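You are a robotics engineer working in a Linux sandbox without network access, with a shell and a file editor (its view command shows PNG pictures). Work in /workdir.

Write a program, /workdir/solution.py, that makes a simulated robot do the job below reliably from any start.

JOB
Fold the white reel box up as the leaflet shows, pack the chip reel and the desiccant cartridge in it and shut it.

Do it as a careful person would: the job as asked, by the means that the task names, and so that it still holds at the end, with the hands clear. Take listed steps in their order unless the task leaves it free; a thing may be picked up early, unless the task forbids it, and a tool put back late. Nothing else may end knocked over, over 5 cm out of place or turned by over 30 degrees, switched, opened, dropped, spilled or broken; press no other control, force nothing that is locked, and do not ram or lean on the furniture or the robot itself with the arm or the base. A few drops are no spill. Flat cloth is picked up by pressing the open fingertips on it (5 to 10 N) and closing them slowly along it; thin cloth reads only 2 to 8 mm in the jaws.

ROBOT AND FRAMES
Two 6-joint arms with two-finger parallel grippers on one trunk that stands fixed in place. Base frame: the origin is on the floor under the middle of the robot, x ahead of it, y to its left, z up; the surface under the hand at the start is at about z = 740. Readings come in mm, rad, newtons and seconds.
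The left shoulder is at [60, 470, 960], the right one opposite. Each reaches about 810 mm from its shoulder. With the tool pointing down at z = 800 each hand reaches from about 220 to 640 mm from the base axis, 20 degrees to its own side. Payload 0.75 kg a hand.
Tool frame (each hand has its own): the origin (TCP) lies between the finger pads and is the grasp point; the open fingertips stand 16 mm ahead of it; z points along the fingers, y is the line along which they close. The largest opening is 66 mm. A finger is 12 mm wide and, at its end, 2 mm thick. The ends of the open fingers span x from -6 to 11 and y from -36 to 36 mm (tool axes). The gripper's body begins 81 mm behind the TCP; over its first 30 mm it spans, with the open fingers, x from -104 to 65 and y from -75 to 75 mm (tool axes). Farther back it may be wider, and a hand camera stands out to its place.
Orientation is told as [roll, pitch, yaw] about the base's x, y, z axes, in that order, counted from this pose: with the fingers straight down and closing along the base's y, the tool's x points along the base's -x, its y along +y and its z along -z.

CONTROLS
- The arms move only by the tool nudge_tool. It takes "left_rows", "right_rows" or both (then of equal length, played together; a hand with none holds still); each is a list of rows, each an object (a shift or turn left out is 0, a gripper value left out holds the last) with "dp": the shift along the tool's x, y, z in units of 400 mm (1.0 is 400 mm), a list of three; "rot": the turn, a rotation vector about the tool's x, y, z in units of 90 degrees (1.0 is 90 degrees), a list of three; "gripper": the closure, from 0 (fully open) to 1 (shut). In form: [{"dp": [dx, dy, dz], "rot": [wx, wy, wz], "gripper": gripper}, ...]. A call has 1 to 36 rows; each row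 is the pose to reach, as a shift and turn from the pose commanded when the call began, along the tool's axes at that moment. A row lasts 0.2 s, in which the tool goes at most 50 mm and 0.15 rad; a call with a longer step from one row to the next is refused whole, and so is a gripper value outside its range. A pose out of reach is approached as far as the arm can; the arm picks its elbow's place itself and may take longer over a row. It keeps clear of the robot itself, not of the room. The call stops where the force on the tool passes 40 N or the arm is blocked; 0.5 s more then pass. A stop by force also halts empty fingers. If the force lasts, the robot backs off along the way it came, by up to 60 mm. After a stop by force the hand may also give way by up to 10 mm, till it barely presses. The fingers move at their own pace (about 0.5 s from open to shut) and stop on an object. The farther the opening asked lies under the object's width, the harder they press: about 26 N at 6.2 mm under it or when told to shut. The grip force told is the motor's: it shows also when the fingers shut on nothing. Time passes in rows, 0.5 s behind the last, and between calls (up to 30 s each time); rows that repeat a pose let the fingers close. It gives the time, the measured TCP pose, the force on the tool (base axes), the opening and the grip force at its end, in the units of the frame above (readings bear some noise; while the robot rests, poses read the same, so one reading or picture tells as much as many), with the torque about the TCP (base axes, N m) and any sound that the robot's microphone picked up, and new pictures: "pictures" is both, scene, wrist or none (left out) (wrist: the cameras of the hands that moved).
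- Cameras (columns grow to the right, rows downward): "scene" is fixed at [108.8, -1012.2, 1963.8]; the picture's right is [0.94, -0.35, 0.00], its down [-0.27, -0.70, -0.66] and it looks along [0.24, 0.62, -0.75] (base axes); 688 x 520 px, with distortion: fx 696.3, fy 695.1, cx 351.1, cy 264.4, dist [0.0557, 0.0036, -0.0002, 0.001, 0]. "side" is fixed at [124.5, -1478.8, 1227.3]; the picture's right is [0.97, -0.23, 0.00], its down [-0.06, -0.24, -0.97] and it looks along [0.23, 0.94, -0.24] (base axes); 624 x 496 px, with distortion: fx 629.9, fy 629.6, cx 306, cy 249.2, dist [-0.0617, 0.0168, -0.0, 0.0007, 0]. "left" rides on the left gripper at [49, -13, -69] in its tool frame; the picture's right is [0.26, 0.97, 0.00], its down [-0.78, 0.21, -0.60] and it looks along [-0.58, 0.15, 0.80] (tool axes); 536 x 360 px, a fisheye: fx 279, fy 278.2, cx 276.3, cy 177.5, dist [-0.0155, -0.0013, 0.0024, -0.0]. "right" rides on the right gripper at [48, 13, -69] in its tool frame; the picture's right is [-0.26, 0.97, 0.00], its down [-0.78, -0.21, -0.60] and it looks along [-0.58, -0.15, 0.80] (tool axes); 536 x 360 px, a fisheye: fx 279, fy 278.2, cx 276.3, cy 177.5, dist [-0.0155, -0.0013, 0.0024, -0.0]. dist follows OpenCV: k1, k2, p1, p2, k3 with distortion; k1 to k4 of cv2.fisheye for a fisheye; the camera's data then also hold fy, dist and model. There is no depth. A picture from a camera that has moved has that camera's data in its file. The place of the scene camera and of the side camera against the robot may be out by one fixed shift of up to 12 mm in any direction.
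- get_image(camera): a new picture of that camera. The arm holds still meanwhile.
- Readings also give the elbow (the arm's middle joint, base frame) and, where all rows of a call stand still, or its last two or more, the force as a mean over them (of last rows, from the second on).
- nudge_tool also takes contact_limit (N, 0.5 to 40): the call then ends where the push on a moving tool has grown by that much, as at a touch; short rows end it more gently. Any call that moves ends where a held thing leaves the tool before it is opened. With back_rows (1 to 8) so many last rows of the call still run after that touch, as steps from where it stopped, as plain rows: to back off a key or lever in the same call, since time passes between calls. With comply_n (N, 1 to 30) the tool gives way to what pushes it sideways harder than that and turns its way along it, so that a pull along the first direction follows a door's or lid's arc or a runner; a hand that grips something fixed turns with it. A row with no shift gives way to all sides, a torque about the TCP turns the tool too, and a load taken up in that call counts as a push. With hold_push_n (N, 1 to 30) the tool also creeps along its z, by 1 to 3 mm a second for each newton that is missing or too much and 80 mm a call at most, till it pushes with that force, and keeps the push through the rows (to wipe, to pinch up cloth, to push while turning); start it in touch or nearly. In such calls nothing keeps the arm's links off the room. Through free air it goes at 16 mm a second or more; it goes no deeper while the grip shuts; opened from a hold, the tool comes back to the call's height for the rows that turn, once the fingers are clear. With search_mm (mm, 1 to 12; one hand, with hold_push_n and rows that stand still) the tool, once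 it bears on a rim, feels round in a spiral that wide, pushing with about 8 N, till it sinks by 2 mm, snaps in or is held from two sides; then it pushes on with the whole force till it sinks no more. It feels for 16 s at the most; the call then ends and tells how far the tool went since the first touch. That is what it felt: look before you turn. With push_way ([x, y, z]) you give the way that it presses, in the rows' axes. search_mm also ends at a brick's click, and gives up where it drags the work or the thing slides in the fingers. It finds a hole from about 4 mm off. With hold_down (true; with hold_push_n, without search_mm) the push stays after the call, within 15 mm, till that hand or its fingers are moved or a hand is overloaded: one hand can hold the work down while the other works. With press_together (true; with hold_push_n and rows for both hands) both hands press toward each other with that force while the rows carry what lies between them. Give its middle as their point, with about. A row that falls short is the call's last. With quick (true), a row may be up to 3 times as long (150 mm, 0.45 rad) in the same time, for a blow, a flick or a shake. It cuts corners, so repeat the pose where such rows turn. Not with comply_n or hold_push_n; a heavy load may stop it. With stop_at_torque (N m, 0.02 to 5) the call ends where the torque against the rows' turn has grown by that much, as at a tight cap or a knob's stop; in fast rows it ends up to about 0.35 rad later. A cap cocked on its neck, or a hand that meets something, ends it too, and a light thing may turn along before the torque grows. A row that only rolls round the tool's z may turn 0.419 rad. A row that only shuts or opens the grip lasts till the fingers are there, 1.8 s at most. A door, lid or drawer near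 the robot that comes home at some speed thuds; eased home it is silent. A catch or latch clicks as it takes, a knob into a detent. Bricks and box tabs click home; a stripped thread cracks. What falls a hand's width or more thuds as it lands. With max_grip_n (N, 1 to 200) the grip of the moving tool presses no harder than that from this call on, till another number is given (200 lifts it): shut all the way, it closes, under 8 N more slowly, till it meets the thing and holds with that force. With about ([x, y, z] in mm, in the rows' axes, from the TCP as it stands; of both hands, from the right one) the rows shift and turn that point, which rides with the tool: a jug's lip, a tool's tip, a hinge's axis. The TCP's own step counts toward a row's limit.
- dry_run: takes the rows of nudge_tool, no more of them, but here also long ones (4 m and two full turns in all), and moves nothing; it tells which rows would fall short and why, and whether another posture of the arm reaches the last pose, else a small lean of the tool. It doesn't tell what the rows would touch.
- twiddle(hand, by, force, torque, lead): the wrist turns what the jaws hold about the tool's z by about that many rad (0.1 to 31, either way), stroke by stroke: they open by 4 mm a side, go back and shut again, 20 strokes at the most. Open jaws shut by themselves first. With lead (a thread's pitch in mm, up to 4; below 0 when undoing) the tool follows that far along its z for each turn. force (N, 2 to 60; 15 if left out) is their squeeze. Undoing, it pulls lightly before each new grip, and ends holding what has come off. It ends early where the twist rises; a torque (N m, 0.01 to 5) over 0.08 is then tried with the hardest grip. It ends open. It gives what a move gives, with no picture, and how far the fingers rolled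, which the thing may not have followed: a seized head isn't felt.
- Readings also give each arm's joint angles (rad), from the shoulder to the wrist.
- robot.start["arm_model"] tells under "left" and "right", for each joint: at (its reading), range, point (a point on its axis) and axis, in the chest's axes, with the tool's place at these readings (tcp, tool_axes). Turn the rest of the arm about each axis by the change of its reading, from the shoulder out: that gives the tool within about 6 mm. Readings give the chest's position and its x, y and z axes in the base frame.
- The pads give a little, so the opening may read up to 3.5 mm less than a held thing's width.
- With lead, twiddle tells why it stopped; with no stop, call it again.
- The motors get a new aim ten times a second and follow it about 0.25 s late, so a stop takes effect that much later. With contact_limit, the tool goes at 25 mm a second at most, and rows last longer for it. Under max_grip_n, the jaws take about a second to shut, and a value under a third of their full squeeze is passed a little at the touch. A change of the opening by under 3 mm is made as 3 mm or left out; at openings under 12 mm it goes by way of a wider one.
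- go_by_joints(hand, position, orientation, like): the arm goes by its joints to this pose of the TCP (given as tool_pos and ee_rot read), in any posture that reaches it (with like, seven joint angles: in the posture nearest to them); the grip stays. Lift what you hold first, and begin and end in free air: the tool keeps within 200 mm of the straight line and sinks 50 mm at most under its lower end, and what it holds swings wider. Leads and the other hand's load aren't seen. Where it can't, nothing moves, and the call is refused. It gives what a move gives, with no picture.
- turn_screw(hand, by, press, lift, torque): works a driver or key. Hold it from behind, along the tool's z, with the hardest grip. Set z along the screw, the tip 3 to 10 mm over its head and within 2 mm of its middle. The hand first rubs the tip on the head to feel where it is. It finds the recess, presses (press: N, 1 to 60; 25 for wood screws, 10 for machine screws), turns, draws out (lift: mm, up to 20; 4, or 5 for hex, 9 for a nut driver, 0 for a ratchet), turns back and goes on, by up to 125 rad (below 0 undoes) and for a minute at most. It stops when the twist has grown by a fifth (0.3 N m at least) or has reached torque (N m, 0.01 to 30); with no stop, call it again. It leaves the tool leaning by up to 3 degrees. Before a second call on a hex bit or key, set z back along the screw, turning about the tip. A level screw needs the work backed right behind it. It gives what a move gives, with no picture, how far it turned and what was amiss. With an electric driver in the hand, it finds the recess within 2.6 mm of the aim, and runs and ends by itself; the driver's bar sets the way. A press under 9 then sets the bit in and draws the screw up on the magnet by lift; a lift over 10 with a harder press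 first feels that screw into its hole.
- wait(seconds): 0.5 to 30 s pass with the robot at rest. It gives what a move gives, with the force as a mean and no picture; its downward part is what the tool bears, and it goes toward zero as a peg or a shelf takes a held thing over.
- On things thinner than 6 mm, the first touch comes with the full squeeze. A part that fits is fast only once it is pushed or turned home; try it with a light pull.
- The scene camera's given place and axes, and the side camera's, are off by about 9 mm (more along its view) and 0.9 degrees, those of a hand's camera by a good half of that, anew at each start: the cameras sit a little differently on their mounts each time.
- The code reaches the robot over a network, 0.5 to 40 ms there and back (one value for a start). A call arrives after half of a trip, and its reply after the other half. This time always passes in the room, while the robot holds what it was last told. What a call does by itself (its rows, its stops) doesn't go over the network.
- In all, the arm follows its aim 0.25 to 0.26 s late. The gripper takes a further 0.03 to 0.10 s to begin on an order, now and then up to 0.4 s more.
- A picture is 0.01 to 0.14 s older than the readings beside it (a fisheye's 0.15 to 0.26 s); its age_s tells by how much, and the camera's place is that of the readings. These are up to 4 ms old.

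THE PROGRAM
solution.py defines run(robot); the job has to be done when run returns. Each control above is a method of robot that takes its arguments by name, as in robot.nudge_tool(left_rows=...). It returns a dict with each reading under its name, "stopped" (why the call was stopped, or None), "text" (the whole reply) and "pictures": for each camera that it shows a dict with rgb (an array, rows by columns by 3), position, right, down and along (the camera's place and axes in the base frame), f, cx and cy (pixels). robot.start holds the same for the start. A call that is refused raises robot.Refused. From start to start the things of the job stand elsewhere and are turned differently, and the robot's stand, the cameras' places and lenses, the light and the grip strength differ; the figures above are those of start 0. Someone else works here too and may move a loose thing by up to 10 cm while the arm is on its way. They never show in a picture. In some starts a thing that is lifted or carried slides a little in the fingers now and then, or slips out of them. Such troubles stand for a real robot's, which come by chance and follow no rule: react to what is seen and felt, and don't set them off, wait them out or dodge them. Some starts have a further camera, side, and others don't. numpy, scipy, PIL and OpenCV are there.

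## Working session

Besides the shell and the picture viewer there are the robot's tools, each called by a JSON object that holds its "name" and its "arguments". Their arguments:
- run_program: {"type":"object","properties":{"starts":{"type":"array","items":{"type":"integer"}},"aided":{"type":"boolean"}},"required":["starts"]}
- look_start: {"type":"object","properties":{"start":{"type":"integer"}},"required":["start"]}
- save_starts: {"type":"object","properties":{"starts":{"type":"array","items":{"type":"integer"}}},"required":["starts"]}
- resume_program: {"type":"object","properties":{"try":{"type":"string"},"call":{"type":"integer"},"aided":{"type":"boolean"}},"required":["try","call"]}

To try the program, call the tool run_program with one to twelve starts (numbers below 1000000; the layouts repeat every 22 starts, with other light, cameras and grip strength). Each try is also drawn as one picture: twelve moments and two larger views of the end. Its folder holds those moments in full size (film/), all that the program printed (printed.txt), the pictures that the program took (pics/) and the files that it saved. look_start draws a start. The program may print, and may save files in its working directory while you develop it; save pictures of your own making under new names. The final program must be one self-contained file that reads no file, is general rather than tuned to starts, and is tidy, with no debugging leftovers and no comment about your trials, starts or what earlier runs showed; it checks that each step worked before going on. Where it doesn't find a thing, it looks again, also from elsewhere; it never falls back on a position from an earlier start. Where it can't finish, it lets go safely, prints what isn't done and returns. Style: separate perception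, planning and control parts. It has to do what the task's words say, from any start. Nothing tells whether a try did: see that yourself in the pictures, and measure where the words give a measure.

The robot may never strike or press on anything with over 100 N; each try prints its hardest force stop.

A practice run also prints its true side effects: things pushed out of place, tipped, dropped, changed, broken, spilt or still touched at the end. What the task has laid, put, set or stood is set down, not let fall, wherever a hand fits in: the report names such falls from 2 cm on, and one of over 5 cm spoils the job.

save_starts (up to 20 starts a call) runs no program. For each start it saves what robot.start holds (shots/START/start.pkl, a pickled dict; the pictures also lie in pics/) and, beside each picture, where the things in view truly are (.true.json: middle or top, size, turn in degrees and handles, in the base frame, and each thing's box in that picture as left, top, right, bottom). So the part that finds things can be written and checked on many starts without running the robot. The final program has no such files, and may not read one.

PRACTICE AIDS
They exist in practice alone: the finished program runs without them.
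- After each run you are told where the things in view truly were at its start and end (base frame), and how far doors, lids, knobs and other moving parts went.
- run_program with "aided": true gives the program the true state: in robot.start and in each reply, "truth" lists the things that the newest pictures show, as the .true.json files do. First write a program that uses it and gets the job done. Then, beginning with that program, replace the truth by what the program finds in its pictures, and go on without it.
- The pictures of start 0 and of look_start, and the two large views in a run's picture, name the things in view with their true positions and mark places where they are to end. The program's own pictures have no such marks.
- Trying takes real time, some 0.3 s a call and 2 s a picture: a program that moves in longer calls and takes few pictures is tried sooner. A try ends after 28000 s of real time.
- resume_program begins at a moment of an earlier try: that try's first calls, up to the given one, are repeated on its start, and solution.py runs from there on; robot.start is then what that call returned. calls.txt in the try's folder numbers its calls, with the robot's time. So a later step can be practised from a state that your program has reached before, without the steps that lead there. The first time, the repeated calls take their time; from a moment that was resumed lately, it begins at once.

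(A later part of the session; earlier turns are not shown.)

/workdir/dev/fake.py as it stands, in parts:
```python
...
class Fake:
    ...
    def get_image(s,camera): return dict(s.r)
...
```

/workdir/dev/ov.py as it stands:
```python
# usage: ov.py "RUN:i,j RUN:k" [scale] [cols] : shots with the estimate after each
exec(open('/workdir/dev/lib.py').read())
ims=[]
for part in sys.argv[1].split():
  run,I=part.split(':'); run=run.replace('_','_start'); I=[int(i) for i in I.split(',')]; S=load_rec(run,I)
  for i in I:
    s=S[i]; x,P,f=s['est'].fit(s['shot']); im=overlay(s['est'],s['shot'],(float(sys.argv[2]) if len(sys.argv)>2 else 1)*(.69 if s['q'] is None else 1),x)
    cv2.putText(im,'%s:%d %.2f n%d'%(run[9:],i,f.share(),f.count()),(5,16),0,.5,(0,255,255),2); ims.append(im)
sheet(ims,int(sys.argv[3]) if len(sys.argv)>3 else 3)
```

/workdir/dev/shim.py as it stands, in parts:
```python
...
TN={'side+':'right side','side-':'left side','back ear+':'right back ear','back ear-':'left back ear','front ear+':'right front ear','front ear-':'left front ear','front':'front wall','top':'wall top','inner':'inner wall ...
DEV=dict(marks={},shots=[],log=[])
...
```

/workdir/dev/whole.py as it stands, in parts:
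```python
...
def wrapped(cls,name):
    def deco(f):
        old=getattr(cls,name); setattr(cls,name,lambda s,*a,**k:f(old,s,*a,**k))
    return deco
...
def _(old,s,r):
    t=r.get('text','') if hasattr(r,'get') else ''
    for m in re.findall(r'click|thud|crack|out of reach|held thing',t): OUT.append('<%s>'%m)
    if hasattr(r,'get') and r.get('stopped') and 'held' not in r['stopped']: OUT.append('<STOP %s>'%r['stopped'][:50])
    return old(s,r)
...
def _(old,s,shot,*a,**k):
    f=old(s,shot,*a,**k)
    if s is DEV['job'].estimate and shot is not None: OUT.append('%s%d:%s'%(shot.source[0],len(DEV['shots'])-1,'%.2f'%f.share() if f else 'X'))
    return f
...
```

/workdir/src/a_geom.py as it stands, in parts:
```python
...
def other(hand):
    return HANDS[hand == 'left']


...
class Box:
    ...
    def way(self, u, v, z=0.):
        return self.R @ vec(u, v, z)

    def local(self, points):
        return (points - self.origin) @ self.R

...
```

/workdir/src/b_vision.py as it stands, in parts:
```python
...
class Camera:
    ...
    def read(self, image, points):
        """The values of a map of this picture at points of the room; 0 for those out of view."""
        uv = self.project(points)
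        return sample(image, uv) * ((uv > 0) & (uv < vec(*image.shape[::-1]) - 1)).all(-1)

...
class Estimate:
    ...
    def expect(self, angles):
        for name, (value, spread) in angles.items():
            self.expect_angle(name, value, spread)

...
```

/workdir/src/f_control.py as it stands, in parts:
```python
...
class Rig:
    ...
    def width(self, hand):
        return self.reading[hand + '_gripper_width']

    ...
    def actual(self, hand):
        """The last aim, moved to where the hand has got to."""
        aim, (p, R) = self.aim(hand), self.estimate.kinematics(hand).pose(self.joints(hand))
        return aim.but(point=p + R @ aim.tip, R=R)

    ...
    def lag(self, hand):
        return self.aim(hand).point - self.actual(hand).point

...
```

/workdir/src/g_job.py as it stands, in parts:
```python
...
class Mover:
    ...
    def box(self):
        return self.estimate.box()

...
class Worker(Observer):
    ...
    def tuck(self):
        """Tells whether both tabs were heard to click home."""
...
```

```bash
cd /workdir && grep -A14 '^#390 ' runs/085_start2/texts.txt | cut -c1-400; for s in 1 2 12 18; do echo == $s; python3 - <<E
import re
t=open('runs/085_start$s/texts.txt').read()
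for b in re.split(r'\n(?=#\d+ )',t):
    if 'passed its limit' in b or 'stops so far' in b: print(b.split('\n')[0], re.findall(r'(?:left|right)_(?:tool_pos|ft_force): \[[^\]]*\]',b))
E
done 2>&1 | cut -c1-260 | awk 'NR<60' | uniq -w 5 | head -40; cat dev/lib.py
```

```text
#390 nudge_tool {'right_rows': 36}
clock: 971.2
left_tool_pos: [492.4, 60.7, 759.8]
left_ee_rot: [0.0, 0.45, 1.917]
left_ft_force: [-4.5, 3.6, 5.0]
left_moment: [-0.19, -0.04, -0.01]
left_gripper_width: 65.8
left_gripper_force: 0.1
left_joint angles: [0.682, 0.88, 0.0, 1.274, 0.393, 0.632, 2.321]
left_elbow: [269.0, 300.0, 1104.8]
right_tool_pos: [515.8, -90.3, 813.9]
right_ee_rot: [0.414, -0.244, 0.132]
right_ft_force: [4.6, 1.9, 2.2]
right_moment: [-0.19, 0.37, 0.01]
right_gripper_width: 40.0
== 1
#408 nudge_tool {'right_rows': 14} ['left_tool_pos: [415.1, 37.9, 750.7]', 'left_ft_force: [2.4, -1.5, 3.9]', 'right_tool_pos: [386.2, -109.5, 776.2]', 'right_ft_force: [-1.3, -2.4, 4.3]']
#409 nudge_tool {'left_rows': 10} ['left_tool_pos: [422.6, 48.0, 820.8]', 'left_ft_force: [9.1, -9.6, -5.0]', 'right_tool_pos: [386.1, -109.4, 776.1]', 'right_ft_force: [-2.9, -1.7, 4.7]']
#410 nudge_tool {'right_rows': 10} ['left_tool_pos: [422.5, 48.1, 820.7]', 'left_ft_force: [9.6, -10.2, -4.1]', 'right_tool_pos: [398.9, -113.2, 838.4]', 'right_ft_force: [0.0, 0.9, -6.2]']
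#411 nudge_tool {'left_rows': 22} ['left_tool_pos: [383.6, 378.9, 1074.0]', 'left_ft_force: [8.8, -1.1, 2.3]', 'right_tool_pos: [398.8, -113.4, 839.2]', 'right_ft_force: [-0.1, 0.1, -6.2]']
#412 go_by_joints {'hand': 'left', 'position': 3, 'orientation': 3, 'like': 7} ['left_tool_pos: [383.2, 381.4, 1072.9]', 'left_ft_force: [-1.8, -0.2, 0.3]', 'right_tool_pos: [398.8, -113.4, 839.2]', 'right_ft_force: [0.8, 0.1, -5.0]']
#413 nudge_tool {'right_rows': 15} ['left_tool_pos: [383.4, 381.4, 1072.4]', 'left_ft_force: [-1.8, 0.0, 0.0]', 'right_tool_pos: [393.1, -373.1, 1079.0]', 'right_ft_force: [8.8, 1.7, 2.3]']
#414 go_by_joints {'hand': 'right', 'position': 3, 'orientation': 3, 'like': 7} ['left_tool_pos: [383.4, 381.4, 1072.4]', 'left_ft_force: [-1.8, 0.3, 0.6]', 'right_tool_pos: [391.4, -372.7, 1077.2]', 'right_ft_force: [5.6, -0.1, 0.7]']
#415 nudge_tool {'right_rows': 19} ['left_tool_pos: [383.4, 381.4, 1072.4]', 'left_ft_force: [-0.9, -0.4, 0.2]', 'right_tool_pos: [358.8, -151.0, 1000.2]', 'right_ft_force: [-3.2, -4.5, -1.9]']
#416 wait {'seconds': 0.5} ['left_tool_pos: [383.4, 381.4, 1072.4]', 'left_ft_force: [-2.4, 0.2, 0.7]', 'right_tool_pos: [359.2, -151.0, 1000.2]', 'right_ft_force: [-4.4, -5.8, -1.4]']
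#418 nudge_tool {'right_rows': 19} ['left_tool_pos: [383.4, 381.4, 1072.4]', 'left_ft_force: [-1.6, 0.2, 0.9]', 'right_tool_pos: [392.5, -371.1, 1075.3]', 'right_ft_force: [8.7, 1.2, 2.4]']
#419 nudge_tool {'left_rows': 24} ['left_tool_pos: [364.8, -89.6, 975.9]', 'left_ft_force: [-6.9, 10.4, -1.2]', 'right_tool_pos: [392.3, -370.9, 1075.4]', 'right_ft_force: [8.8, 0.7, 2.0]']
#420 wait {'seconds': 0.5} ['left_tool_pos: [365.1, -90.0, 976.1]', 'left_ft_force: [-5.4, 8.3, -0.5]', 'right_tool_pos: [392.3, -370.9, 1075.4]', 'right_ft_force: [8.3, 1.0, 2.7]']
#422 nudge_tool {'left_rows': 24} ['left_tool_pos: [386.3, 380.4, 1069.3]', 'left_ft_force: [9.0, -1.0, 1.5]', 'right_tool_pos: [392.3, -370.9, 1075.4]', 'right_ft_force: [8.5, 0.9, 2.5]']
#423 nudge_tool {'right_rows': 26} ['left_tool_pos: [385.8, 380.8, 1069.0]', 'left_ft_force: [8.3, -2.1, 1.7]', 'right_tool_pos: [443.3, 51.6, 794.3]', 'right_ft_force: [-10.5, -13.2, 3.2]']
#424 nudge_tool {'left_rows': 25} ['left_tool_pos: [343.6, 104.4, 843.4]', 'left_ft_force: [-1.3, 4.0, 1.6]', 'right_tool_pos: [443.5, 51.8, 794.6]', 'right_ft_force: [-11.3, -11.2, 2.6]']
#425 wait {'seconds': 0.5} ['left_tool_pos: [343.8, 104.1, 843.5]', 'left_ft_force: [-2.8, 4.2, 3.1]', 'right_tool_pos: [443.5, 51.8, 794.6]', 'right_ft_force: [-11.1, -12.5, 1.9]']
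#427 nudge_tool {'right_rows': 4} ['left_tool_pos: [343.9, 104.1, 843.5]', 'left_ft_force: [-2.6, 2.7, 3.3]', 'right_tool_pos: [444.4, 51.7, 760.5]', 'right_ft_force: [-5.8, -7.2, 11.1]']
#428 nudge_tool {'right_rows': 3} ['left_tool_pos: [343.9, 104.1, 843.5]', 'left_ft_force: [-2.1, 3.3, 3.2]', 'right_tool_pos: [444.0, 51.6, 760.4]', 'right_ft_force: [1.2, -0.8, 16.5]']
#429 wait {'seconds': 0.5} ['left_tool_pos: [343.9, 104.1, 843.5]', 'left_ft_force: [-3.0, 3.9, 2.1]', 'right_tool_pos: [443.6, 51.1, 760.3]', 'right_ft_force: [12.9, 11.5, 13.8]']
#431 nudge_tool {'left_rows': 9} ['left_tool_pos: [358.1, 86.4, 804.3]', 'left_ft_force: [-9.9, 11.4, 3.7]', 'right_tool_pos: [443.6, 51.1, 760.2]', 'right_ft_force: [11.4, 10.4, 16.1]']
#432 nudge_tool {'left_rows': 2} ['left_tool_pos: [358.0, 86.1, 804.1]', 'left_ft_force: [-10.3, 11.9, 3.6]', 'right_tool_pos: [443.6, 51.0, 760.2]', 'right_ft_force: [12.1, 11.5, 15.1]']
#433 nudge_tool {'left_rows': 2} ['left_tool_pos: [358.3, 86.4, 804.2]', 'left_ft_force: [-10.6, 10.5, 3.5]', 'right_tool_pos: [443.6, 51.0, 760.2]', 'right_ft_force: [12.5, 10.6, 15.2]']
#434 nudge_tool {'left_rows': 2} ['left_tool_pos: [358.3, 86.3, 804.0]', 'left_ft_force: [-10.7, 8.6, 5.7]', 'right_tool_pos: [443.7, 50.9, 760.2]', 'right_ft_force: [12.3, 11.5, 15.9]']
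#435 nudge_tool {'left_rows': 6} ['left_tool_pos: [339.2, 91.3, 847.9]', 'left_ft_force: [0.5, 0.0, -5.6]', 'right_tool_pos: [443.5, 51.0, 760.2]', 'right_ft_force: [10.7, 9.9, 15.1]']
#436 nudge_tool {'right_rows': 4} ['left_tool_pos: [339.2, 91.7, 848.3]', 'left_ft_force: [0.3, -0.3, -6.0]', 'right_tool_pos: [440.7, 49.9, 791.4]', 'right_ft_force: [8.4, 9.0, -5.6]']
#437 nudge_tool {'left_rows': 23} ['left_tool_pos: [385.3, 379.7, 1066.1]', 'left_ft_force: [6.1, -1.3, -1.2]', 'right_tool_pos: [441.5, 50.6, 793.1]', 'right_ft_force: [10.7, 13.0, -6.0]']
#438 nudge_tool {'right_rows': 26} ['left_tool_pos: [385.1, 379.7, 1066.5]', 'left_ft_force: [6.3, -0.9, 0.2]', 'right_tool_pos: [394.1, -373.1, 1075.3]', 'right_ft_force: [8.6, 1.0, 3.2]']
#439 nudge_tool {'left_rows': 22} ['left_tool_pos: [415.2, 38.2, 784.5]', 'left_ft_force: [-7.9, 7.5, 1.9]', 'right_tool_pos: [393.4, -373.8, 1075.3]', 'right_ft_force: [9.7, 1.7, 2.4]']
#440 nudge_tool {'right_rows': 14} ['left_tool_pos: [415.5, 38.0, 784.5]', 'left_ft_force: [-7.1, 6.6, 3.7]', 'right_tool_pos: [380.1, -187.2, 846.4]', 'right_ft_force: [2.0, 1.1, 3.2]']
#441 wait {'seconds': 0.5} ['left_tool_pos: [415.5, 38.0, 784.5]', 'left_ft_force: [-7.3, 7.5, 3.3]', 'right_tool_pos: [380.1, -187.2, 845.9]', 'right_ft_force: [2.2, 0.5, 3.7]']
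#443 nudge_tool {'right_rows': 14} ['left_tool_pos: [415.5, 37.9, 784.5]', 'left_ft_force: [-6.8, 7.3, 3.6]', 'right_tool_pos: [395.0, -371.4, 1075.8]', 'right_ft_force: [0.3, 0.9, -4.0]']
#444 nudge_tool {'left_rows': 22} ['left_tool_pos: [385.6, 378.2, 1067.9]', 'left_ft_force: [8.5, -0.9, 1.4]', 'right_tool_pos: [394.8, -371.4, 1075.9]', 'right_ft_force: [1.7, 1.2, -6.2]']
#445 nudge_tool {'left_rows': 25} ['left_tool_pos: [410.5, 2.2, 906.3]', 'left_ft_force: [-7.9, 11.1, -1.2]', 'right_tool_pos: [394.8, -371.5, 1075.9]', 'right_ft_force: [0.8, 0.9, -5.7]']
#446 wait {'seconds': 0.5} ['left_tool_pos: [410.8, 2.1, 906.5]', 'left_ft_force: [-8.9, 11.6, -0.9]', 'right_tool_pos: [394.9, -371.5, 1075.9]', 'right_ft_force: [1.1, 1.4, -5.4]']
#448 nudge_tool {'left_rows': 25} ['left_tool_pos: [384.4, 380.4, 1067.3]', 'left_ft_force: [8.5, -1.3, 2.7]', 'right_tool_pos: [394.9, -371.5, 1075.9]', 'right_ft_force: [0.9, 1.3, -5.4]']
#449 nudge_tool {'left_rows': 22} ['left_tool_pos: [415.5, 36.8, 783.4]', 'left_ft_force: [-6.4, 7.3, 3.8]', 'right_tool_pos: [394.9, -371.5, 1075.9]', 'right_ft_force: [0.8, 0.1, -6.3]']
#450 nudge_tool {'right_rows': 14} ['left_tool_pos: [415.8, 36.5, 783.2]', 'left_ft_force: [-7.7, 7.5, 2.9]', 'right_tool_pos: [378.9, -188.7, 847.5]', 'right_ft_force: [1.7, 1.2, 4.4]']
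#451 wait {'seconds': 0.5} ['left_tool_pos: [415.8, 36.5, 783.2]', 'left_ft_force: [-6.2, 7.0, 2.8]', 'right_tool_pos: [378.7, -188.5, 847.1]', 'right_ft_force: [1.7, 0.7, 3.5]']
#453 nudge_tool {'left_rows': 4} ['left_tool_pos: [415.9, 36.3, 750.7]', 'left_ft_force: [-7.9, 9.8, 11.3]', 'right_tool_pos: [378.7, -188.5, 847.1]', 'right_ft_force: [1.9, 0.3, 3.5]']
import pickle,json,time,sys,glob,os
for f in sorted(glob.glob('/workdir/src/[a-y]_*.py')): exec(compile(open(f).read(),f,'exec'))
np.set_printoptions(precision=1,suppress=True,linewidth=200)
def load_start(s):
    d=pickle.load(open(f'/workdir/shots/{s}/start.pkl','rb')); T={}
    for c in d['pictures']:
        for t in json.load(open(f'/workdir/shots/{s}/pics/000_{c}.true.json'))['things']: T[t['name']]=t
    return d,T
def overlay(est,shot,scale=1.5,x=None):
    cam,_=est.camera(shot,x); e=Edges(est.box(x),cam); off,found,cov=e.measure(shot.tones,3); found=found>.13; im=cv2.resize(cam.rgb[...,::-1],None,fx=scale,fy=scale)
    for p,o,f,c in zip(e.uv,off,found,cov): cv2.circle(im,tuple(int(v) for v in (p+.5)*scale),1+int(scale>1.6),(128,128,128) if c else (0,200,0) if f and abs(o)<1.5 else (0,0,255) if f else (255,0,255),-1)
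    return im
def sheet(ims,cols,name='a'):
    H=max(i.shape[0] for i in ims); W=max(i.shape[1] for i in ims); S=np.zeros((H*-(-len(ims)//cols),W*cols,3),np.uint8)
    for k,i in enumerate(ims): S[k//cols*H:k//cols*H+i.shape[0],k%cols*W:k%cols*W+i.shape[1]]=i
    cv2.imwrite(f'/workdir/v/{name}.png',S)
def load_rec(run,only=None):
    S,L=pickle.load(open(f'/workdir/runs/{run}/rec.pkl','rb')); out=[]
    for i,s in enumerate(S):
        if only is not None and i not in only: out.append(s); continue
        cam=object.__new__(Camera); cam.__dict__.update(s['cam']); cam.rgb=cv2.imdecode(s['cam']['rgb'],1)
        est=Estimate(); est.x,est.P=s['x'].copy(),s['P'].copy(); s['est']=est; s['shot']=Shot(s['source'],cam,s['q']); out.append(s)
    return out
```

```bash
cd /workdir && python3 dev/ov.py "085_2:58,59,60,65,66,67" 1 3 && grep -n "curl\|#380" runs/085_start2/log.txt | cut -c1-300
```

```text
33:#317 t783 curl  r60:0.90 r61:0.90 {0.30 r f-1s12 E(-1,2,-0.2)}
37:#380 t951 tuck  r68:0.78 r69:0.78 {0.32 r f1s-12 E(-1,1,-0.3)} <STOP stopped in row 19 (right hand): the force on the t> !!stopped in row 19 (right hand): the force on the tool passed its limit at 41 N (the readings are from after the stop); the commanded pose is now the measured one
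```

```bash
cd /workdir && python3 dev/ov.py "085_2:62,63,68,69,70,71" 1 3; cat > dev/stops.py <<'E'
import re,sys,glob
for d in sorted(glob.glob('/workdir/runs/'+sys.argv[1])):
    t=open(d+'/texts.txt').read(); last=0
    for b in re.split(r'\n(?=#\d+ )',t):
        m=re.search(r'stops so far: (\d+)',b)
        if m and int(m[1])>last: last=int(m[1]); print(d[-7:],b.split('\n')[0], *[x[0]+x[x.index(':'):] for x in re.findall(r'(?:left|right)_(?:tool_pos|ft_force|ee_rot): \[[^\]]*\]',b)])
E
python3 dev/stops.py '085_*' | cut -c1-260; sed -i 's/\[:900\]/[:1500]/' dev/shim.py
```

```text
_start1 #408 nudge_tool {'right_rows': 14} l: [415.1, 37.9, 750.7] l: [-0.031, 0.37, 1.244] l: [2.4, -1.5, 3.9] r: [386.2, -109.5, 776.2] r: [0.04, 0.194, -0.197] r: [-1.3, -2.4, 4.3]
_start1 #458 nudge_tool {'right_rows': 36} l: [416.6, 36.4, 750.6] l: [-0.028, 0.37, 1.255] l: [2.6, -3.1, 2.4] r: [396.2, -96.2, 822.2] r: [0.504, 0.14, -0.107] r: [0.5, 1.8, 3.4]
start12 #386 nudge_tool {'right_rows': 36} l: [392.1, 12.3, 754.4] l: [-0.026, 0.411, 1.244] l: [-2.8, 2.6, 2.6] r: [390.3, -134.2, 826.9] r: [0.499, 0.206, 0.011] r: [-1.3, -2.4, 5.5]
start18 #71 nudge_tool {'left_rows': 17, 'right_rows': 17} l: [383.5, 315.8, 756.5] l: [-0.007, -0.253, 0.953] l: [2.4, -2.1, 2.4] r: [315.8, -275.4, 756.8] r: [-0.012, -0.276, -0.637] r: [0.0, 2.0, 3.4]
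start18 #85 nudge_tool {'left_rows': 17, 'right_rows': 17} l: [380.7, 319.2, 756.4] l: [-0.002, -0.257, 0.949] l: [-4.4, -0.5, 10.4] r: [320.0, -271.4, 757.0] r: [0.002, -0.278, -0.65] r: [-4.5, -2.2, 6.7]
start18 #99 nudge_tool {'left_rows': 17, 'right_rows': 17} l: [379.3, 323.7, 756.3] l: [-0.009, -0.251, 0.963] l: [-12.9, 2.0, 18.2] r: [324.0, -268.5, 756.7] r: [0.002, -0.277, -0.642] r: [-0.5, 1.9, 7.6]
start18 #113 nudge_tool {'left_rows': 17, 'right_rows': 17} l: [377.1, 325.8, 756.2] l: [0.002, -0.253, 0.951] l: [-15.4, 2.8, 17.7] r: [328.6, -265.8, 757.0] r: [0.007, -0.274, -0.653] r: [2.3, 2.1, -0.5]
start18 #127 nudge_tool {'left_rows': 13, 'right_rows': 13} l: [498.8, 132.6, 759.0] l: [-0.068, -0.277, 0.281] l: [11.1, -8.5, 0.0] r: [335.9, -265.6, 757.1] r: [-0.012, -0.274, -0.656] r: [1.8, 2.0, 1.0]
start18 #153 nudge_tool {'left_rows': 13, 'right_rows': 13} l: [399.3, 330.5, 756.5] l: [-0.005, -0.246, 0.991] l: [1.9, -1.1, 1.7] r: [337.4, -263.1, 756.7] r: [0.01, -0.274, -0.663] r: [-2.2, -0.1, 6.0]
start18 #167 nudge_tool {'left_rows': 13, 'right_rows': 13} l: [415.6, 328.2, 756.7] l: [-0.012, -0.251, 0.993] l: [2.5, -1.8, 1.2] r: [343.4, -261.5, 757.1] r: [0.009, -0.272, -0.67] r: [-0.1, 1.4, 3.2]
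_start2 #390 nudge_tool {'right_rows': 36} l: [492.4, 60.7, 759.8] l: [0.0, 0.45, 1.917] l: [-4.5, 3.6, 5.0] r: [515.8, -90.3, 813.9] r: [0.414, -0.244, 0.132] r: [4.6, 1.9, 2.2]
_start2 #451 nudge_tool {'right_rows': 19} l: [492.5, 71.8, 761.1] l: [-0.007, 0.463, 1.494] l: [-4.2, 3.6, 4.1] r: [522.7, -94.2, 763.9] r: [-0.063, -0.23, 0.221] r: [9.2, 7.9, 1.0]
_start2 #508 nudge_tool {'right_rows': 36} l: [492.5, 72.3, 761.1] l: [-0.007, 0.459, 1.494] l: [-2.9, 3.0, 4.1] r: [512.8, -81.6, 793.7] r: [0.398, -0.237, 0.138] r: [6.2, 3.4, -8.7]
_start2 #576 nudge_tool {'right_rows': 36} l: [417.4, 83.9, 760.7] l: [-0.011, 0.468, 1.412] l: [-2.5, 2.5, 4.0] r: [402.9, -58.1, 817.8] r: [0.447, 0.125, 0.023] r: [-1.4, -1.4, 4.7]
```

View /workdir/v/a.png

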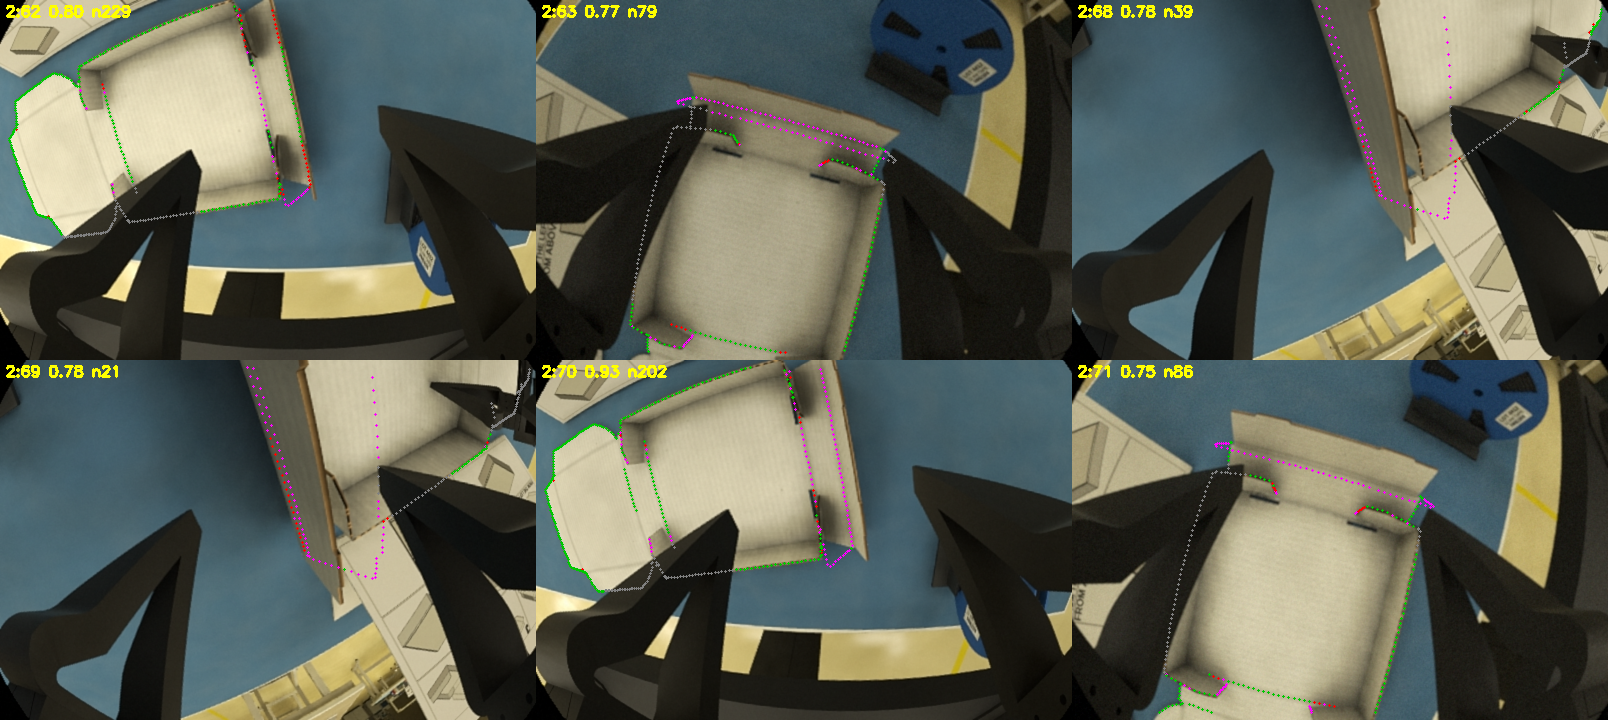

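```bash
cd /workdir && sed -n 95,439p src/b_vision.py; cat dev/replay.py
```

```text
    rows = np.array(rows)
    return np.concatenate([rows, rows * vec(1, -1, 1)]).transpose(1, 0, 2)


def fit_mount(camera, gap):
    """Correct a hand camera (given in tool axes) by the fingers' outline; also gives the share that fits."""
    brightness = blur(camera.rgb.max(2), .6)
    points, tangents, outwards = finger_outline(gap)
    spread, change = vec(4, 4, 4, .006, .006, .006), np.zeros(6)
    for reach in (28, 14, 8, 4, 3):
        uv, normals = image_normals(camera.nudged(change, camera.p), points, tangents, outwards)
        steps = np.arange(-reach - 1, reach + 1.1, .5)
        profile = sample(brightness, uv[:, None] + normals[:, None] * steps[:, None])
        rise = (profile[:, 4:] - profile[:, :-4]) * (profile[:, :-4] < (70 if reach > 8 else 255))
        offsets, strength = peaks(rise, steps[2:-2])
        found = uv + normals * offsets[:, None]

        def misses(c):
            return ((found - camera.nudged(c, camera.p).project(points)) * normals).sum(1)

        for _ in range(3):
            miss = misses(change)
            weight = 2 * (strength > 18) / (1 + (miss / max(reach / 3, 1)) ** 2)
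            J = np.stack([(miss - misses(change + e)) / e.sum() for e in np.diag(spread / 100)], 1)
            change = change + np.linalg.solve(J.T @ (J * weight[:, None]) + np.diag(spread ** -2),
                                              J.T @ (weight * miss) - change / spread ** 2)
    return camera.nudged(change, camera.p), np.mean((abs(misses(change)) < 1) & (strength > 18))


class Tones:
    """What the pixels of a picture look like. In the maps card, mat and reel, 1 is yes, -1 no, and 0 too dark to tell."""

    def __init__(self, rgb):
        rgb = blur(rgb, .7)
        least, most = rgb.min(2), rgb.max(2)
        gloom, bright = .07 * np.percentile(least, 97), np.percentile(most, 90)
        self.pale, self.blue = np.log(least + gloom), np.log(rgb[..., 2] + gloom)
        over_red, over_green = (np.log((rgb[..., 2] + 4) / (rgb[..., i] + 4)) for i in (0, 1))
        bluish, deep_blue = np.clip((over_red - .11) / .12, -1, 1), np.clip((over_green - .21) / .06, -1, 1)
        self.warm = -over_red
        dark = (most < .3 * bright) & (over_red < .03)
        self.robot = cv2.dilate(cv2.morphologyEx(dark.astype(np.uint8), cv2.MORPH_OPEN, np.ones((7, 7))),
                                np.ones((7, 7))).astype(np.float32)
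        lit = np.clip(np.where(bluish > 0, (most - 25) / 15, (most / bright - .28) / .12), 0, 1).astype(np.float32)
        self.card = lit * np.minimum(-bluish, np.clip((over_green + .38) / .06, -1, 1))
        self.mat, self.reel = lit * np.minimum(bluish, -deep_blue), lit * np.minimum(bluish, deep_blue)

    def hide(self, camera, centres, radii):
        """Blank out what lies behind some balls."""
        depths = (centres - camera.p) @ camera.R[2]
        for at, radius in zip(camera.project(centres).astype(int), radii * camera.f[0] / depths):
            for image, value in ((self.robot, 1), (self.card, 0), (self.mat, 0), (self.reel, 0)):
                cv2.circle(image, at.tolist(), max(int(radius), 0), value, -1)


# ======================================================================================================
# Perception: the edges of the box
# ======================================================================================================

CUT, BEND, SCORE, RIM = range(4)


def _edge_table():
    """Rows of u, v, outward normal, panel and kind: cut edges, bends at creases, and dark lines on the card."""
    rows = []

    def add(a, b, name, kind, spacing):
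        a, b = vec(*a), vec(*b)
        length = np.linalg.norm(b - a)
        if length < 6:
            return
        count, normal = int(length / spacing), vec(b[1] - a[1], a[0] - b[0]) / length
        kin = [PANELS[k][3] for k in NAMES if name == PANELS[k][0] or k == PANELS[name][0]]
        for point in a + np.outer((np.arange(count) + .5) / count, b - a):
            joined = kind == CUT and any(inside(outline, point + .5 * normal) for outline in kin)
            rows.append((*point, *normal, NAMES.index(name), BEND if joined else kind))

    for name, (_, _, _, outline) in PANELS.items():
        for a, b in zip(outline, outline[1:] + outline[:1]):
            add(a, b, name, CUT, 5)
    scores = [((-100, WALL_V), (100, WALL_V), 'base'), ((-34, -WALL_V), (34, -WALL_V), 'base'),
              ((-96, LID_V), (96, LID_V), 'back'), ((-94, FLAP_V), (94, FLAP_V), 'lid')]
    for s in (1, -1):
        scores += [((s * SIDE_U, -100), (s * SIDE_U, 100), 'base'), ((s * 44, -105.7), (s * 74, -105.7), 'base'),
                   ((s * WING_U, 176), (s * WING_U, 362), 'lid')]
    for a, b, name in scores:
        add(a, b, name, SCORE, 6)
    return np.array(rows)


EDGE_TABLE = _edge_table()


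def card_in_the_way(box, eye, points, own):
    """For each line of sight: whether another panel lies before the point, and whether one lies on it at all."""
    before, anywhere = np.zeros(len(points), bool), np.zeros(len(points), bool)
    for k, name in enumerate(NAMES):
        R, t = box.frames[name]
        start = (eye - t) @ R
        sight = (points - t) @ R - start
        share = (CARD * (start[2] > CARD / 2) - start[2]) / np.where(abs(sight[:, 2]) < 1e-6, 1e-6, sight[:, 2])
        hit = (share > 0) & (own != k) & inside(PANELS[name][3], start[:2] + sight[:, :2] * share[:, None])
        anywhere |= hit
        before |= hit & ((1 - share) * np.linalg.norm(sight, axis=1) > 2)
    return before, anywhere


class Edges:
    """The edge points of some panels that a camera can see. A cut edge that faces it shows as a dark rim."""

    def __init__(self, box, camera, panels=np.ones(len(NAMES), bool)):
        table = EDGE_TABLE[panels[EDGE_TABLE[:, 4].astype(int)]]
        panel, kind = table[:, 4].astype(int), table[:, 5].astype(int)
        flat, normal = np.c_[table[:, :2], np.full(len(table), CARD / 2)], np.c_[table[:, 2:4], np.zeros(len(table))]
        points = box.place(flat, panel)
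        outwards, faces = (box.place(flat + way, panel) - points for way in (normal, EZ))
        tangents, sight = np.cross(faces, outwards), camera.p - points
        scale = camera.f[0] / np.linalg.norm(sight, axis=1)
        rim, face = unit(np.c_[(sight * outwards).sum(1), (sight * faces).sum(1)]).T
        across = np.sign(face + 1e-9)[:, None] * (face[:, None] * outwards - rim[:, None] * faces)
        kind = np.where((kind == CUT) & (rim > .6) & (CARD * scale * rim > 1) & (points[:, 2] > TABLE + 12), RIM, kind)
        points = points + faces * (np.sign(face) * (kind != RIM) * CARD / 2)[:, None]
        hidden = card_in_the_way(box, camera.p, points, panel)[0]
        backed = card_in_the_way(box, camera.p, points + across * (2 + 2 / scale)[:, None], panel)[1]
        by_bend = np.zeros(len(table), bool)
        for axis, centre in (box.hinges[name] for name in HINGES if abs(box.angles[name]) > 12):
            by_bend |= ((points - centre) ** 2).sum(1) - ((points - centre) @ axis) ** 2 < 81
        usable = np.select([kind == SCORE, kind == RIM], [~by_bend & (scale * face > .45), True],
                           (abs(face) > .12) & (~backed | (kind == CUT) & (CARD * scale * rim > .8)))
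        keep = usable & ~hidden & camera.sees(points)
        self.panel, self.kind, self.backed, self.points, self.tangents = (part[keep] for part in (panel, kind, backed, points, tangents))
        self.uv, self.normals = image_normals(camera, self.points, self.tangents, across[keep])
        self.gradient = np.einsum('ni,nij->nj', self.normals, camera.gradient(self.points))
        self.scale = np.linalg.norm(self.gradient, axis=1)
        self.width = self.scale * np.choose(kind, [CARD * rim.clip(0), CARD / 2 * rim.clip(0), 3 * face, CARD / 2 * rim])[keep]

    def measure(self, tones, reach):
        """Offsets in pixels to the edges in the picture, how distinct each is, and whether the robot hides it."""
        steps = np.arange(-reach, reach + .1, .5)
        line = self.uv[:, None] + self.normals[:, None] * steps[:, None]
        along = (self.normals @ [[0, 1], [-1, 0]] * self.scale[:, None])[:, None]

        def tone(image, *offsets):
            return np.mean([sample(image, line + (self.normals * np.reshape(offset, (-1, 1)))[:, None] + along * t)
                            for offset in offsets for t in (-2.2, 0, 2.2)], 0)

        width, kind = self.width, self.kind[:, None]
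        middle, left, right = tone(tones.blue, -.4 * width, .4 * width), tone(tones.blue, -width - 1.3), tone(tones.blue, width + 1.3)
        darker, bluer = tone(tones.pale, -1) - tone(tones.pale, 1), tone(tones.warm, width - .7) - tone(tones.warm, width + 1.3)
        before_other = (tone(tones.card, -2) > -.3) & (tone(tones.warm, width + 3) > 0)
        outline = np.maximum(bluer - .1, .7 * np.hypot(darker, bluer.clip(max=0)) * before_other) * ~self.backed[:, None]
        response = np.where(kind == SCORE, 5 * ((left + right) / 2 - middle) * (abs(left - right) < .1) * (reach <= 7),
                            np.maximum(np.where(kind == RIM, np.minimum(left, right) - middle, darker), outline))
        response[sample(tones.robot, line) > .1] = 0
        offsets, strength = peaks(response, steps)
        covered = sample(tones.robot, self.uv) > .1
        return offsets, strength * ~covered, covered


# ======================================================================================================
# Perception: one estimate of the arms' errors, the scene camera's error, and the state of the box
# ======================================================================================================

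@dataclass
class Shot:
    """A picture; from a hand it has its camera in tool axes, and the joint readings."""
    source: str
    camera: Camera
    q: np.ndarray = None

    def __post_init__(self):
        self.tones = Tones(self.camera.rgb)


@dataclass
class Fit:
    """How well the model of the box lies on a picture."""
    matched: np.ndarray

    def share(self):
        return self.count() / (len(self.matched) + 2)

    def count(self):
        return int(self.matched.sum())


class Estimate:
    """A Kalman filter whose measurements are the edges of the box in pictures."""
    ARM = {'left': slice(0, 11), 'right': slice(11, 22)}
    SCENE, PLACE, ANGLES, JITTER = slice(22, 28), slice(28, 31), slice(31, 45), slice(45, 51)
    JITTER_SPREAD = vec(.6, .6, .8, .003, .003, .003)

    def __init__(self):
        self.x = np.r_[Kinematics.USUAL, Kinematics.USUAL, np.zeros(29)]
        self.P = np.diag(np.r_[Kinematics.SPREAD, Kinematics.SPREAD, 8, 8, 8, .012, .012, .012, 12, 12, .03,
                               np.full(len(HINGES), .1), self.JITTER_SPREAD] ** 2)

    def kinematics(self, hand, x=None):
        return Kinematics(hand, (self.x if x is None else x)[self.ARM[hand]])

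    def box(self, x=None):
        x = self.x if x is None else x
        return Box(*x[self.PLACE], dict(zip(HINGES, x[self.ANGLES])))

    def _reset(self, index, value, spread):
        self.P[index, :] = self.P[:, index] = 0
        self.x[index], self.P[index, index] = value, spread ** 2

    def expect_place(self, x, y, yaw, spread, yaw_spread):
        for i, value, s in zip(range(51)[self.PLACE], (x, y, yaw), (spread, spread, yaw_spread)):
            self._reset(i, value, s)

    def loosen_place(self, spread, yaw_spread):
        self.P[self.PLACE, self.PLACE] += np.diag(vec(spread, spread, yaw_spread) ** 2)

    def expect_angle(self, name, value, spread):
        self._reset(self.ANGLES.start + HINGES.index(name), value, spread)

    def expect(self, angles):
        for name, (value, spread) in angles.items():
            self.expect_angle(name, value, spread)

    def loosen_angle(self, name, spread):
        i = self.ANGLES.start + HINGES.index(name)
        self.P[i, i] += spread ** 2

    def angle_spread(self, name):
        i = self.ANGLES.start + HINGES.index(name)
        return np.sqrt(self.P[i, i])

    def camera(self, shot, x=None):
        """The camera of a shot in the base frame, and the twists by which the state moves it."""
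        x = self.x if x is None else x
        twists = np.zeros((51, 6))
        if shot.q is None:
            part, camera, pivot = self.SCENE, shot.camera, shot.camera.p
        else:
            arm = self.kinematics(shot.source, x)
            pivot, R = arm.pose(shot.q)
            part, camera = self.JITTER, shot.camera.moved(R, pivot)
            twists[self.ARM[shot.source]] = arm.twists(shot.q)
        twists[part] = [slide(a) for a in np.eye(3)] + [twist(a, pivot) for a in np.eye(3)]
        return camera.nudged(x[part], pivot), twists

    def _sensitivity(self, box, twists, points, panel, gradient):
        """Change of some pixel coordinates of points on the box with each entry of the state."""
        twists = -twists
        twists[self.PLACE] = slide(EX), slide(EY), twist(EZ, box.origin)
        twists[self.ANGLES] = [np.radians(twist(*box.hinges[name])) for name in HINGES]
        J = np.c_[np.cross(points, gradient), gradient] @ twists.T
        J[:, self.ANGLES] *= CARRIES[panel]
        return J

    def _search(self, shot, panels):
        """The likely state that puts the outline of some panels best on the border between card and mat."""
        box, (camera, twists) = self.box(), self.camera(shot)
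        edges = Edges(box, camera, panels)
        chosen = np.flatnonzero((edges.kind < SCORE) & ~edges.backed)[::2]
        if len(chosen) < 10:
            return self.x, 0.
        points, uv, normals = edges.points[chosen], edges.uv[chosen], edges.normals[chosen]
        gradient = camera.gradient(points)
        J = np.stack([self._sensitivity(box, twists, points, edges.panel[chosen], gradient[:, i]) for i in (0, 1)], 1)
        root = np.linalg.cholesky(self.P + 1e-12 * np.eye(51))
        _, gains, modes = np.linalg.svd(J.reshape(-1, 51) @ root, full_matrices=False)
        doubt = gains[0] / np.sqrt(len(chosen))
        if doubt < 2.5:
            return self.x, doubt
        modes = root @ modes[:8].T
        motion, rng = J @ modes, np.random.default_rng(0)
        mean, spread = np.zeros(8), 1.3 * np.eye(8)
        for width in np.geomspace(max(doubt / 3, 2), 1.5, 5):
            trials = mean + rng.standard_normal((1500, 8)) @ spread
            moved = uv + np.einsum('nik,tk->tni', motion, trials)
            card, step = blur(shot.tones.card, width), normals * 1.5 * width
            merit = (sample(card, moved - step) - sample(card, moved + step)).sum(1) - (trials ** 2).sum(1)
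            best = trials[np.argsort(-merit)[:40]]
            mean, spread = best[:10].mean(0), 1.2 * np.linalg.cholesky(np.cov(best.T) + 1e-5 * np.eye(8)).T
        return self.x + modes @ mean, doubt

    def _scan(self, shot, x, name):
        """The angle of a hinge, if the picture tells it beyond doubt."""
        box, camera, spread = self.box(x), self.camera(shot, x)[0], self.angle_spread(name)
        changes = np.arange(-3 * spread - 3, 3 * spread + 3, 1.5)
        merit = -(changes / spread) ** 2 / 3
        for i, change in enumerate(changes):
            edges = Edges(box.folded({name: box.angles[name] + change}), camera, CARRIES[:, HINGES.index(name)])
            _, strength, covered = edges.measure(shot.tones, 1.5)
            merit[i] += (np.clip(strength / .25, 0, 1) - .35) @ (~covered * np.where(edges.panel == NAMES.index(name), 1, .6))
        best = changes[np.argmax(merit)]
        rivals = merit[abs(changes - best) > 9]
        return box.angles[name] + best if merit.max() > max(rivals.max(initial=0), 0) + 2 else None

    def _refine(self, shot, x, panels, reaches):
        prior = np.linalg.inv(self.P)
        for reach in reaches:
            box, (camera, twists) = self.box(x), self.camera(shot, x)
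            edges = Edges(box, camera, panels)
            offsets, strength, covered = edges.measure(shot.tones, reach)
            J = self._sensitivity(box, twists, edges.points, edges.panel, edges.gradient)
            found, softness = strength > .13, edges.scale * vec(.4, 1.5, .7, .5)[edges.kind]
            trust = found / (1.5 + 4 * softness ** 2)
            tolerance = max(reach / 5, .7) + softness
            step = np.zeros(51)
            for _ in range(6):
                weight = trust / (1 + ((offsets - J @ step) / tolerance) ** 2) ** 2
                information = J.T @ (J * weight[:, None]) + prior
                step = np.linalg.solve(information, J.T @ (weight * offsets) - prior @ (x - self.x))
            x = x + step
        matched = found & (abs(offsets - J @ step) < 1.2 + softness)
        counted = ~covered & (edges.kind != SCORE)
        return x, np.linalg.inv(information), Fit(matched[counted])

    def fit(self, shot):
        """The state and covariance that a shot gives, and how well they fit it. Panels whose angles are
        in doubt count only after a scan has found them."""
        self.x[self.JITTER] = self.P[self.JITTER, :] = self.P[:, self.JITTER] = 0
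        self.P[self.JITTER, self.JITTER] = np.diag(self.JITTER_SPREAD ** 2)
        loose = np.array([self.angle_spread(name) > 3.2 for name in HINGES])
        x, doubt = self._search(shot, ~CARRIES[:, loose].any(1))
        x = self._refine(shot, x, ~CARRIES[:, loose].any(1), (12, 8, 6, 4) if doubt > 2.5 and shot.q is not None else (6, 4))[0]
        for i in np.flatnonzero(loose):
            angle = self._scan(shot, x, HINGES[i]) if (CARRIES[i + 1] & loose).sum() == 1 else None
            if angle is not None:
                x[self.ANGLES.start + i], loose[i] = angle, False
        return self._refine(shot, x, ~CARRIES[:, loose].any(1), (3, 3))

    def update(self, shot, share=.55, count=18):
        """Take a shot in if the model fits it."""
        x, P, fit = self.fit(shot)
        if fit.share() < share or fit.count() < count:
            return None
        self.x, self.P = x, (P + P.T) / 2
        return fit

    def decide(self, shot, cases):
        """Expect the one among some shapes of the box that fits a shot best."""
        def merit(case):
            trial = copy.deepcopy(self)
            trial.expect(case)
            return (trial.fit(shot)[2].matched - .6).sum()

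        self.expect(max(cases, key=merit))


# usage: replay.py RUN... : refit each hand shot from its recorded prior
import os; os.environ['OMP_NUM_THREADS']=os.environ['OPENBLAS_NUM_THREADS']='1'
exec(open('/workdir/dev/lib.py').read())
from multiprocessing import Pool
def one(run):
    run=run.replace('_','_start'); used={int(m) for m in re.findall(r'[lr](\d+):',open(f'/workdir/runs/{run}/log.txt').read())}; S=load_rec(run,used); R=[]
    for i in sorted(used):
        s=S[i]; est=s['est']; o,yaw,A=s['true']
        for n in HINGES:
            if 'ear' in n and A[n]>88: est.expect_angle(n,90,1)
        x,P,f=est.fit(s['shot']); b=est.box(x); R.append((i,f.share(),f.count(),*(b.origin-o)[:2],np.degrees(wrap(b.yaw-yaw))))
    R=np.array(R); R[:,3:]-=np.median(R[:,3:],0); bad=(R[:,1]<.6)|(R[:,2]<25)|(abs(R[:,3:])>[3,3,1.5]).any(1)
    return '%s n%d share %.2f sd %s\n  '%(run,len(R),R[:,1].mean(),R[~bad,3:].std(0).round(2))+' '.join('%d:%.2f/%d(%.0f,%.0f,%.0f)'%tuple(r) for r in R[bad])
if __name__=='__main__':
    for o in Pool(2).imap(one,sys.argv[1:]): print(o)
```

```bash
cd /workdir && sed -n 15,125p src/a_geom.py | grep -n "" | sed -n 1,200p | cut -d: -f2- | awk '/^CARD|^SIDE_U|^WALL|^LID_V|^FLAP_V|^INNER|^WING|_panels|PANELS|ear|inner|top/' | head -30; cat > dev/slow.py <<'E'
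# logs the true angles after each aim of the working hand
SHOW=globals().get('SHOW',('front','top','inner'))
def peek(job,tag=''):
    r=DEV['robot']; r.get_image(camera='scene')
    if any(TN[n] not in r.new for n in SHOW): r.get_image(camera=DEV.get('hand','right'))
    h=DEV.get('hand','right'); rd=job.rig.reading
    print(tag,' '.join('%.0f%s'%(r.T[TN[n]]['now'],'') for n in SHOW),'at',job.box.local(job.rig.actual(h).point)[1:].round(),'lag',(job.rig.lag(h)@job.box.R).round(),'w%.0f'%job.rig.width(h),'F',np.round(rd[h+'_ft_force']),np.round(rd[other(h)+'_ft_force']),'c%d'%job.rig.clicks,file=open('peek.txt','a'))
@wrapped(Rig,'move')
def _(old,s,hand,*aims,**k):
    if not DEV.get('slow') or hand!=DEV['hand']: return old(s,hand,*aims,**k)
    for i,a in enumerate(aims): old(s,hand,a,**k); peek(DEV['job'],str(i))
@wrapped(Worker,'begin')
def _(old,s,step,*a,**k):
    DEV['slow']=False; p,st=old(s,step,*a,**k); DEV['slow']=p.way.path.func.__name__ in SLOW; DEV['hand']=p.hand; return p,st
class Done(Exception): pass
@wrapped(Worker,'end')
def _(old,s,plan):
    was=DEV.get('slow'); DEV['slow']=False; old(s,plan)
    if was: peek(s,'end'); raise Done()
E
cat > dev/t1.py <<'E'
SLOW=('tuck_path',)
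def trial(robot,job):
    DEV['job']=job; job.estimate.expect({n:(robot.T[TN[n]]['now'],2) for n in SHOW}); job.tuck()
E
dev/mk "free whole slow t1" 085_start1 378
```

```text
    """A pose is out of reach or too near to something."""
    """Angular and linear velocity of a unit turn about an axis through a point."""
    """Tool axes with the fingers pointing along one direction and closing as nearly as may be along another."""
    """Forward kinematics of one or many sets of joints: waist, shoulder, elbow, forearm roll, wrist pitch and roll."""
        self.forearm = self.waist @ about_y(q[1] + q[2])
        self.rolled = self.forearm @ about_z(q[3])
call 378
```

{"name": "resume_program", "arguments": {"try": "085_start1", "call": 378, "aided": true}}

```text
start 1: the program ran to its end; ended at 1003 s after 94 calls; force stops 1, the hardest at 40 N; side effects: ship box is still touched; ship box front is still touched; ship box inner is still touched; picture: runs/086_start1/film.png
truly, at the start (base frame, mm): white reel box middle [397.0, -148.0, 741.0], turned 12.0 degrees; chip reel middle [391.0, -429.0, 835.0], turned 30.0 degrees; white reel box inside top [396.0, -146.0, 743.0], turned 12.0 degrees; desiccant cartridge middle [569.0, 283.0, 748.0], turned -124.0 degrees; white reel box back wall middle [368.0, -14.0, 741.0], turned to -0.0 degrees (shut 90.0, open 0.0); white reel box lid middle [341.0, 115.0, 741.0], turned to 0.0 degrees (shut 90.0, open 0.0); white reel box left back ear middle [239.0, -42.0, 741.0], turned to 0.0 degrees (shut 90.0, open 0.0); white reel box left lid wing middle [220.0, 93.0, 741.0], turned to 0.0 degrees (shut 90.0, open 0.0); white reel box right back ear middle [497.0, 13.0, 741.0], turned to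 0.0 degrees (shut 90.0, open 0.0); reel holder middle [390.0, -430.0, 761.0], turned -60.0 degrees; white reel box right lid wing middle [460.0, 144.0, 741.0], turned to 0.0 degrees (shut 90.0, open 0.0); white reel box inner wall middle [437.0, -338.0, 741.0], turned to 0.0 degrees (shut 90.0, open 0.0); white reel box wall top middle [431.0, -311.0, 741.0], turned to -0.0 degrees (shut 90.0, open 0.0); white reel box front wall middle [425.0, -282.0, 741.0], turned to -0.0 degrees (shut 90.0, open 0.0); white reel box left side middle [267.0, -176.0, 741.0], turned to 0.0 degrees (shut 90.0, open 0.0); white reel box left front ear middle [296.0, -310.0, 741.0], turned to 0.0 degrees (shut 90.0, open 0.0)
truly, at the end (base frame, mm): white reel box middle [400.0, -17.0, 749.0], turned -15.0 degrees; chip reel middle [391.0, -429.0, 835.0], turned 30.0 degrees; white reel box inside top [401.0, -15.0, 750.0], turned -15.0 degrees; desiccant cartridge middle [577.0, 550.0, 748.0], turned 1.0 degrees; white reel box inner wall middle [376.0, -107.0, 792.0], turned to 125.7 degrees (shut 90.0, open 0.0); white reel box front wall middle [371.0, -123.0, 782.0], turned to 89.2 degrees (shut 90.0, open 0.0); white reel box wall top middle [372.0, -121.0, 811.0], turned to 19.7 degrees (shut 90.0, open 0.0); white reel box right front ear middle [446.0, -140.0, 781.0], turned to 89.6 degrees (shut 90.0, open 0.0); white reel box back wall middle [437.0, 115.0, 741.0], turned to 3.8 degrees (shut 90.0, open 0.0); white reel box left front ear middle [297.0, -99.0, 783.0], turned to 89.5 degrees (shut 90.0, open 0.0); white reel box right back ear middle [505.0, 72.0, 766.0], turned to 82.0 degrees (shut 90.0, open 0.0); white reel box left back ear middle [354.0, 115.0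, 768.0], turned to 80.0 degrees (shut 90.0, open 0.0); white reel box right side middle [503.0, -44.0, 775.0], turned to 91.6 degrees (shut 90.0, open 0.0); white reel box left side middle [297.0, 13.0, 775.0], turned to 87.5 degrees (shut 90.0, open 0.0); white reel box lid middle [472.0, 242.0, 741.0], turned to -0.0 degrees (shut 90.0, open 0.0); white reel box right lid wing middle [591.0, 213.0, 742.0], turned to 1.2 degrees (shut 90.0, open 0.0)
truly, parts that move: white reel box back wall turns from 90 (shut) to 0 (open) degrees: -0 at the start, -3.9 to 10.6 on the way, 3.8 at the end; white reel box lid turns from 90 (shut) to 0 (open) degrees: 0 at the start, -2.4 to 3.8 on the way, -0 at the end; white reel box left back ear turns from 90 (shut) to 0 (open) degrees: 0 at the start, -9.7 to 136.1 on the way, 80 at the end; white reel box left lid wing turns from 90 (shut) to 0 (open) degrees: 0 at the start, 0 to 3.4 on the way, 1.3 at the end; white reel box right back ear turns from 90 (shut) to 0 (open) degrees: 0 at the start, -70.4 to 139.4 on the way, 82 at the end; white reel box right lid wing turns from 90 (shut) to 0 (open) degrees: 0 at the start, 0 to 3 on the way, 1.2 at the end; white reel box inner wall turns from 90 (shut) to 0 (open) degrees: 0 at the start, 0 to 130.4 on the way, 125.7 at the end; white reel box wall top turns from 90 (shut) to 0 (open) degrees: -0 at the start, -0 to 47.6 on the way, 19.7 at the end
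move_both:1880 < move:1866 < <lambda>:2570 < tuck:2292 < <lambda>:2570 < trial:2655 <run_path>.Stopped: stopped in row 4 (right hand): the force on the tool passed its limit at 40 N (the readings are from after the stop); the commanded pose is now the measured one
```

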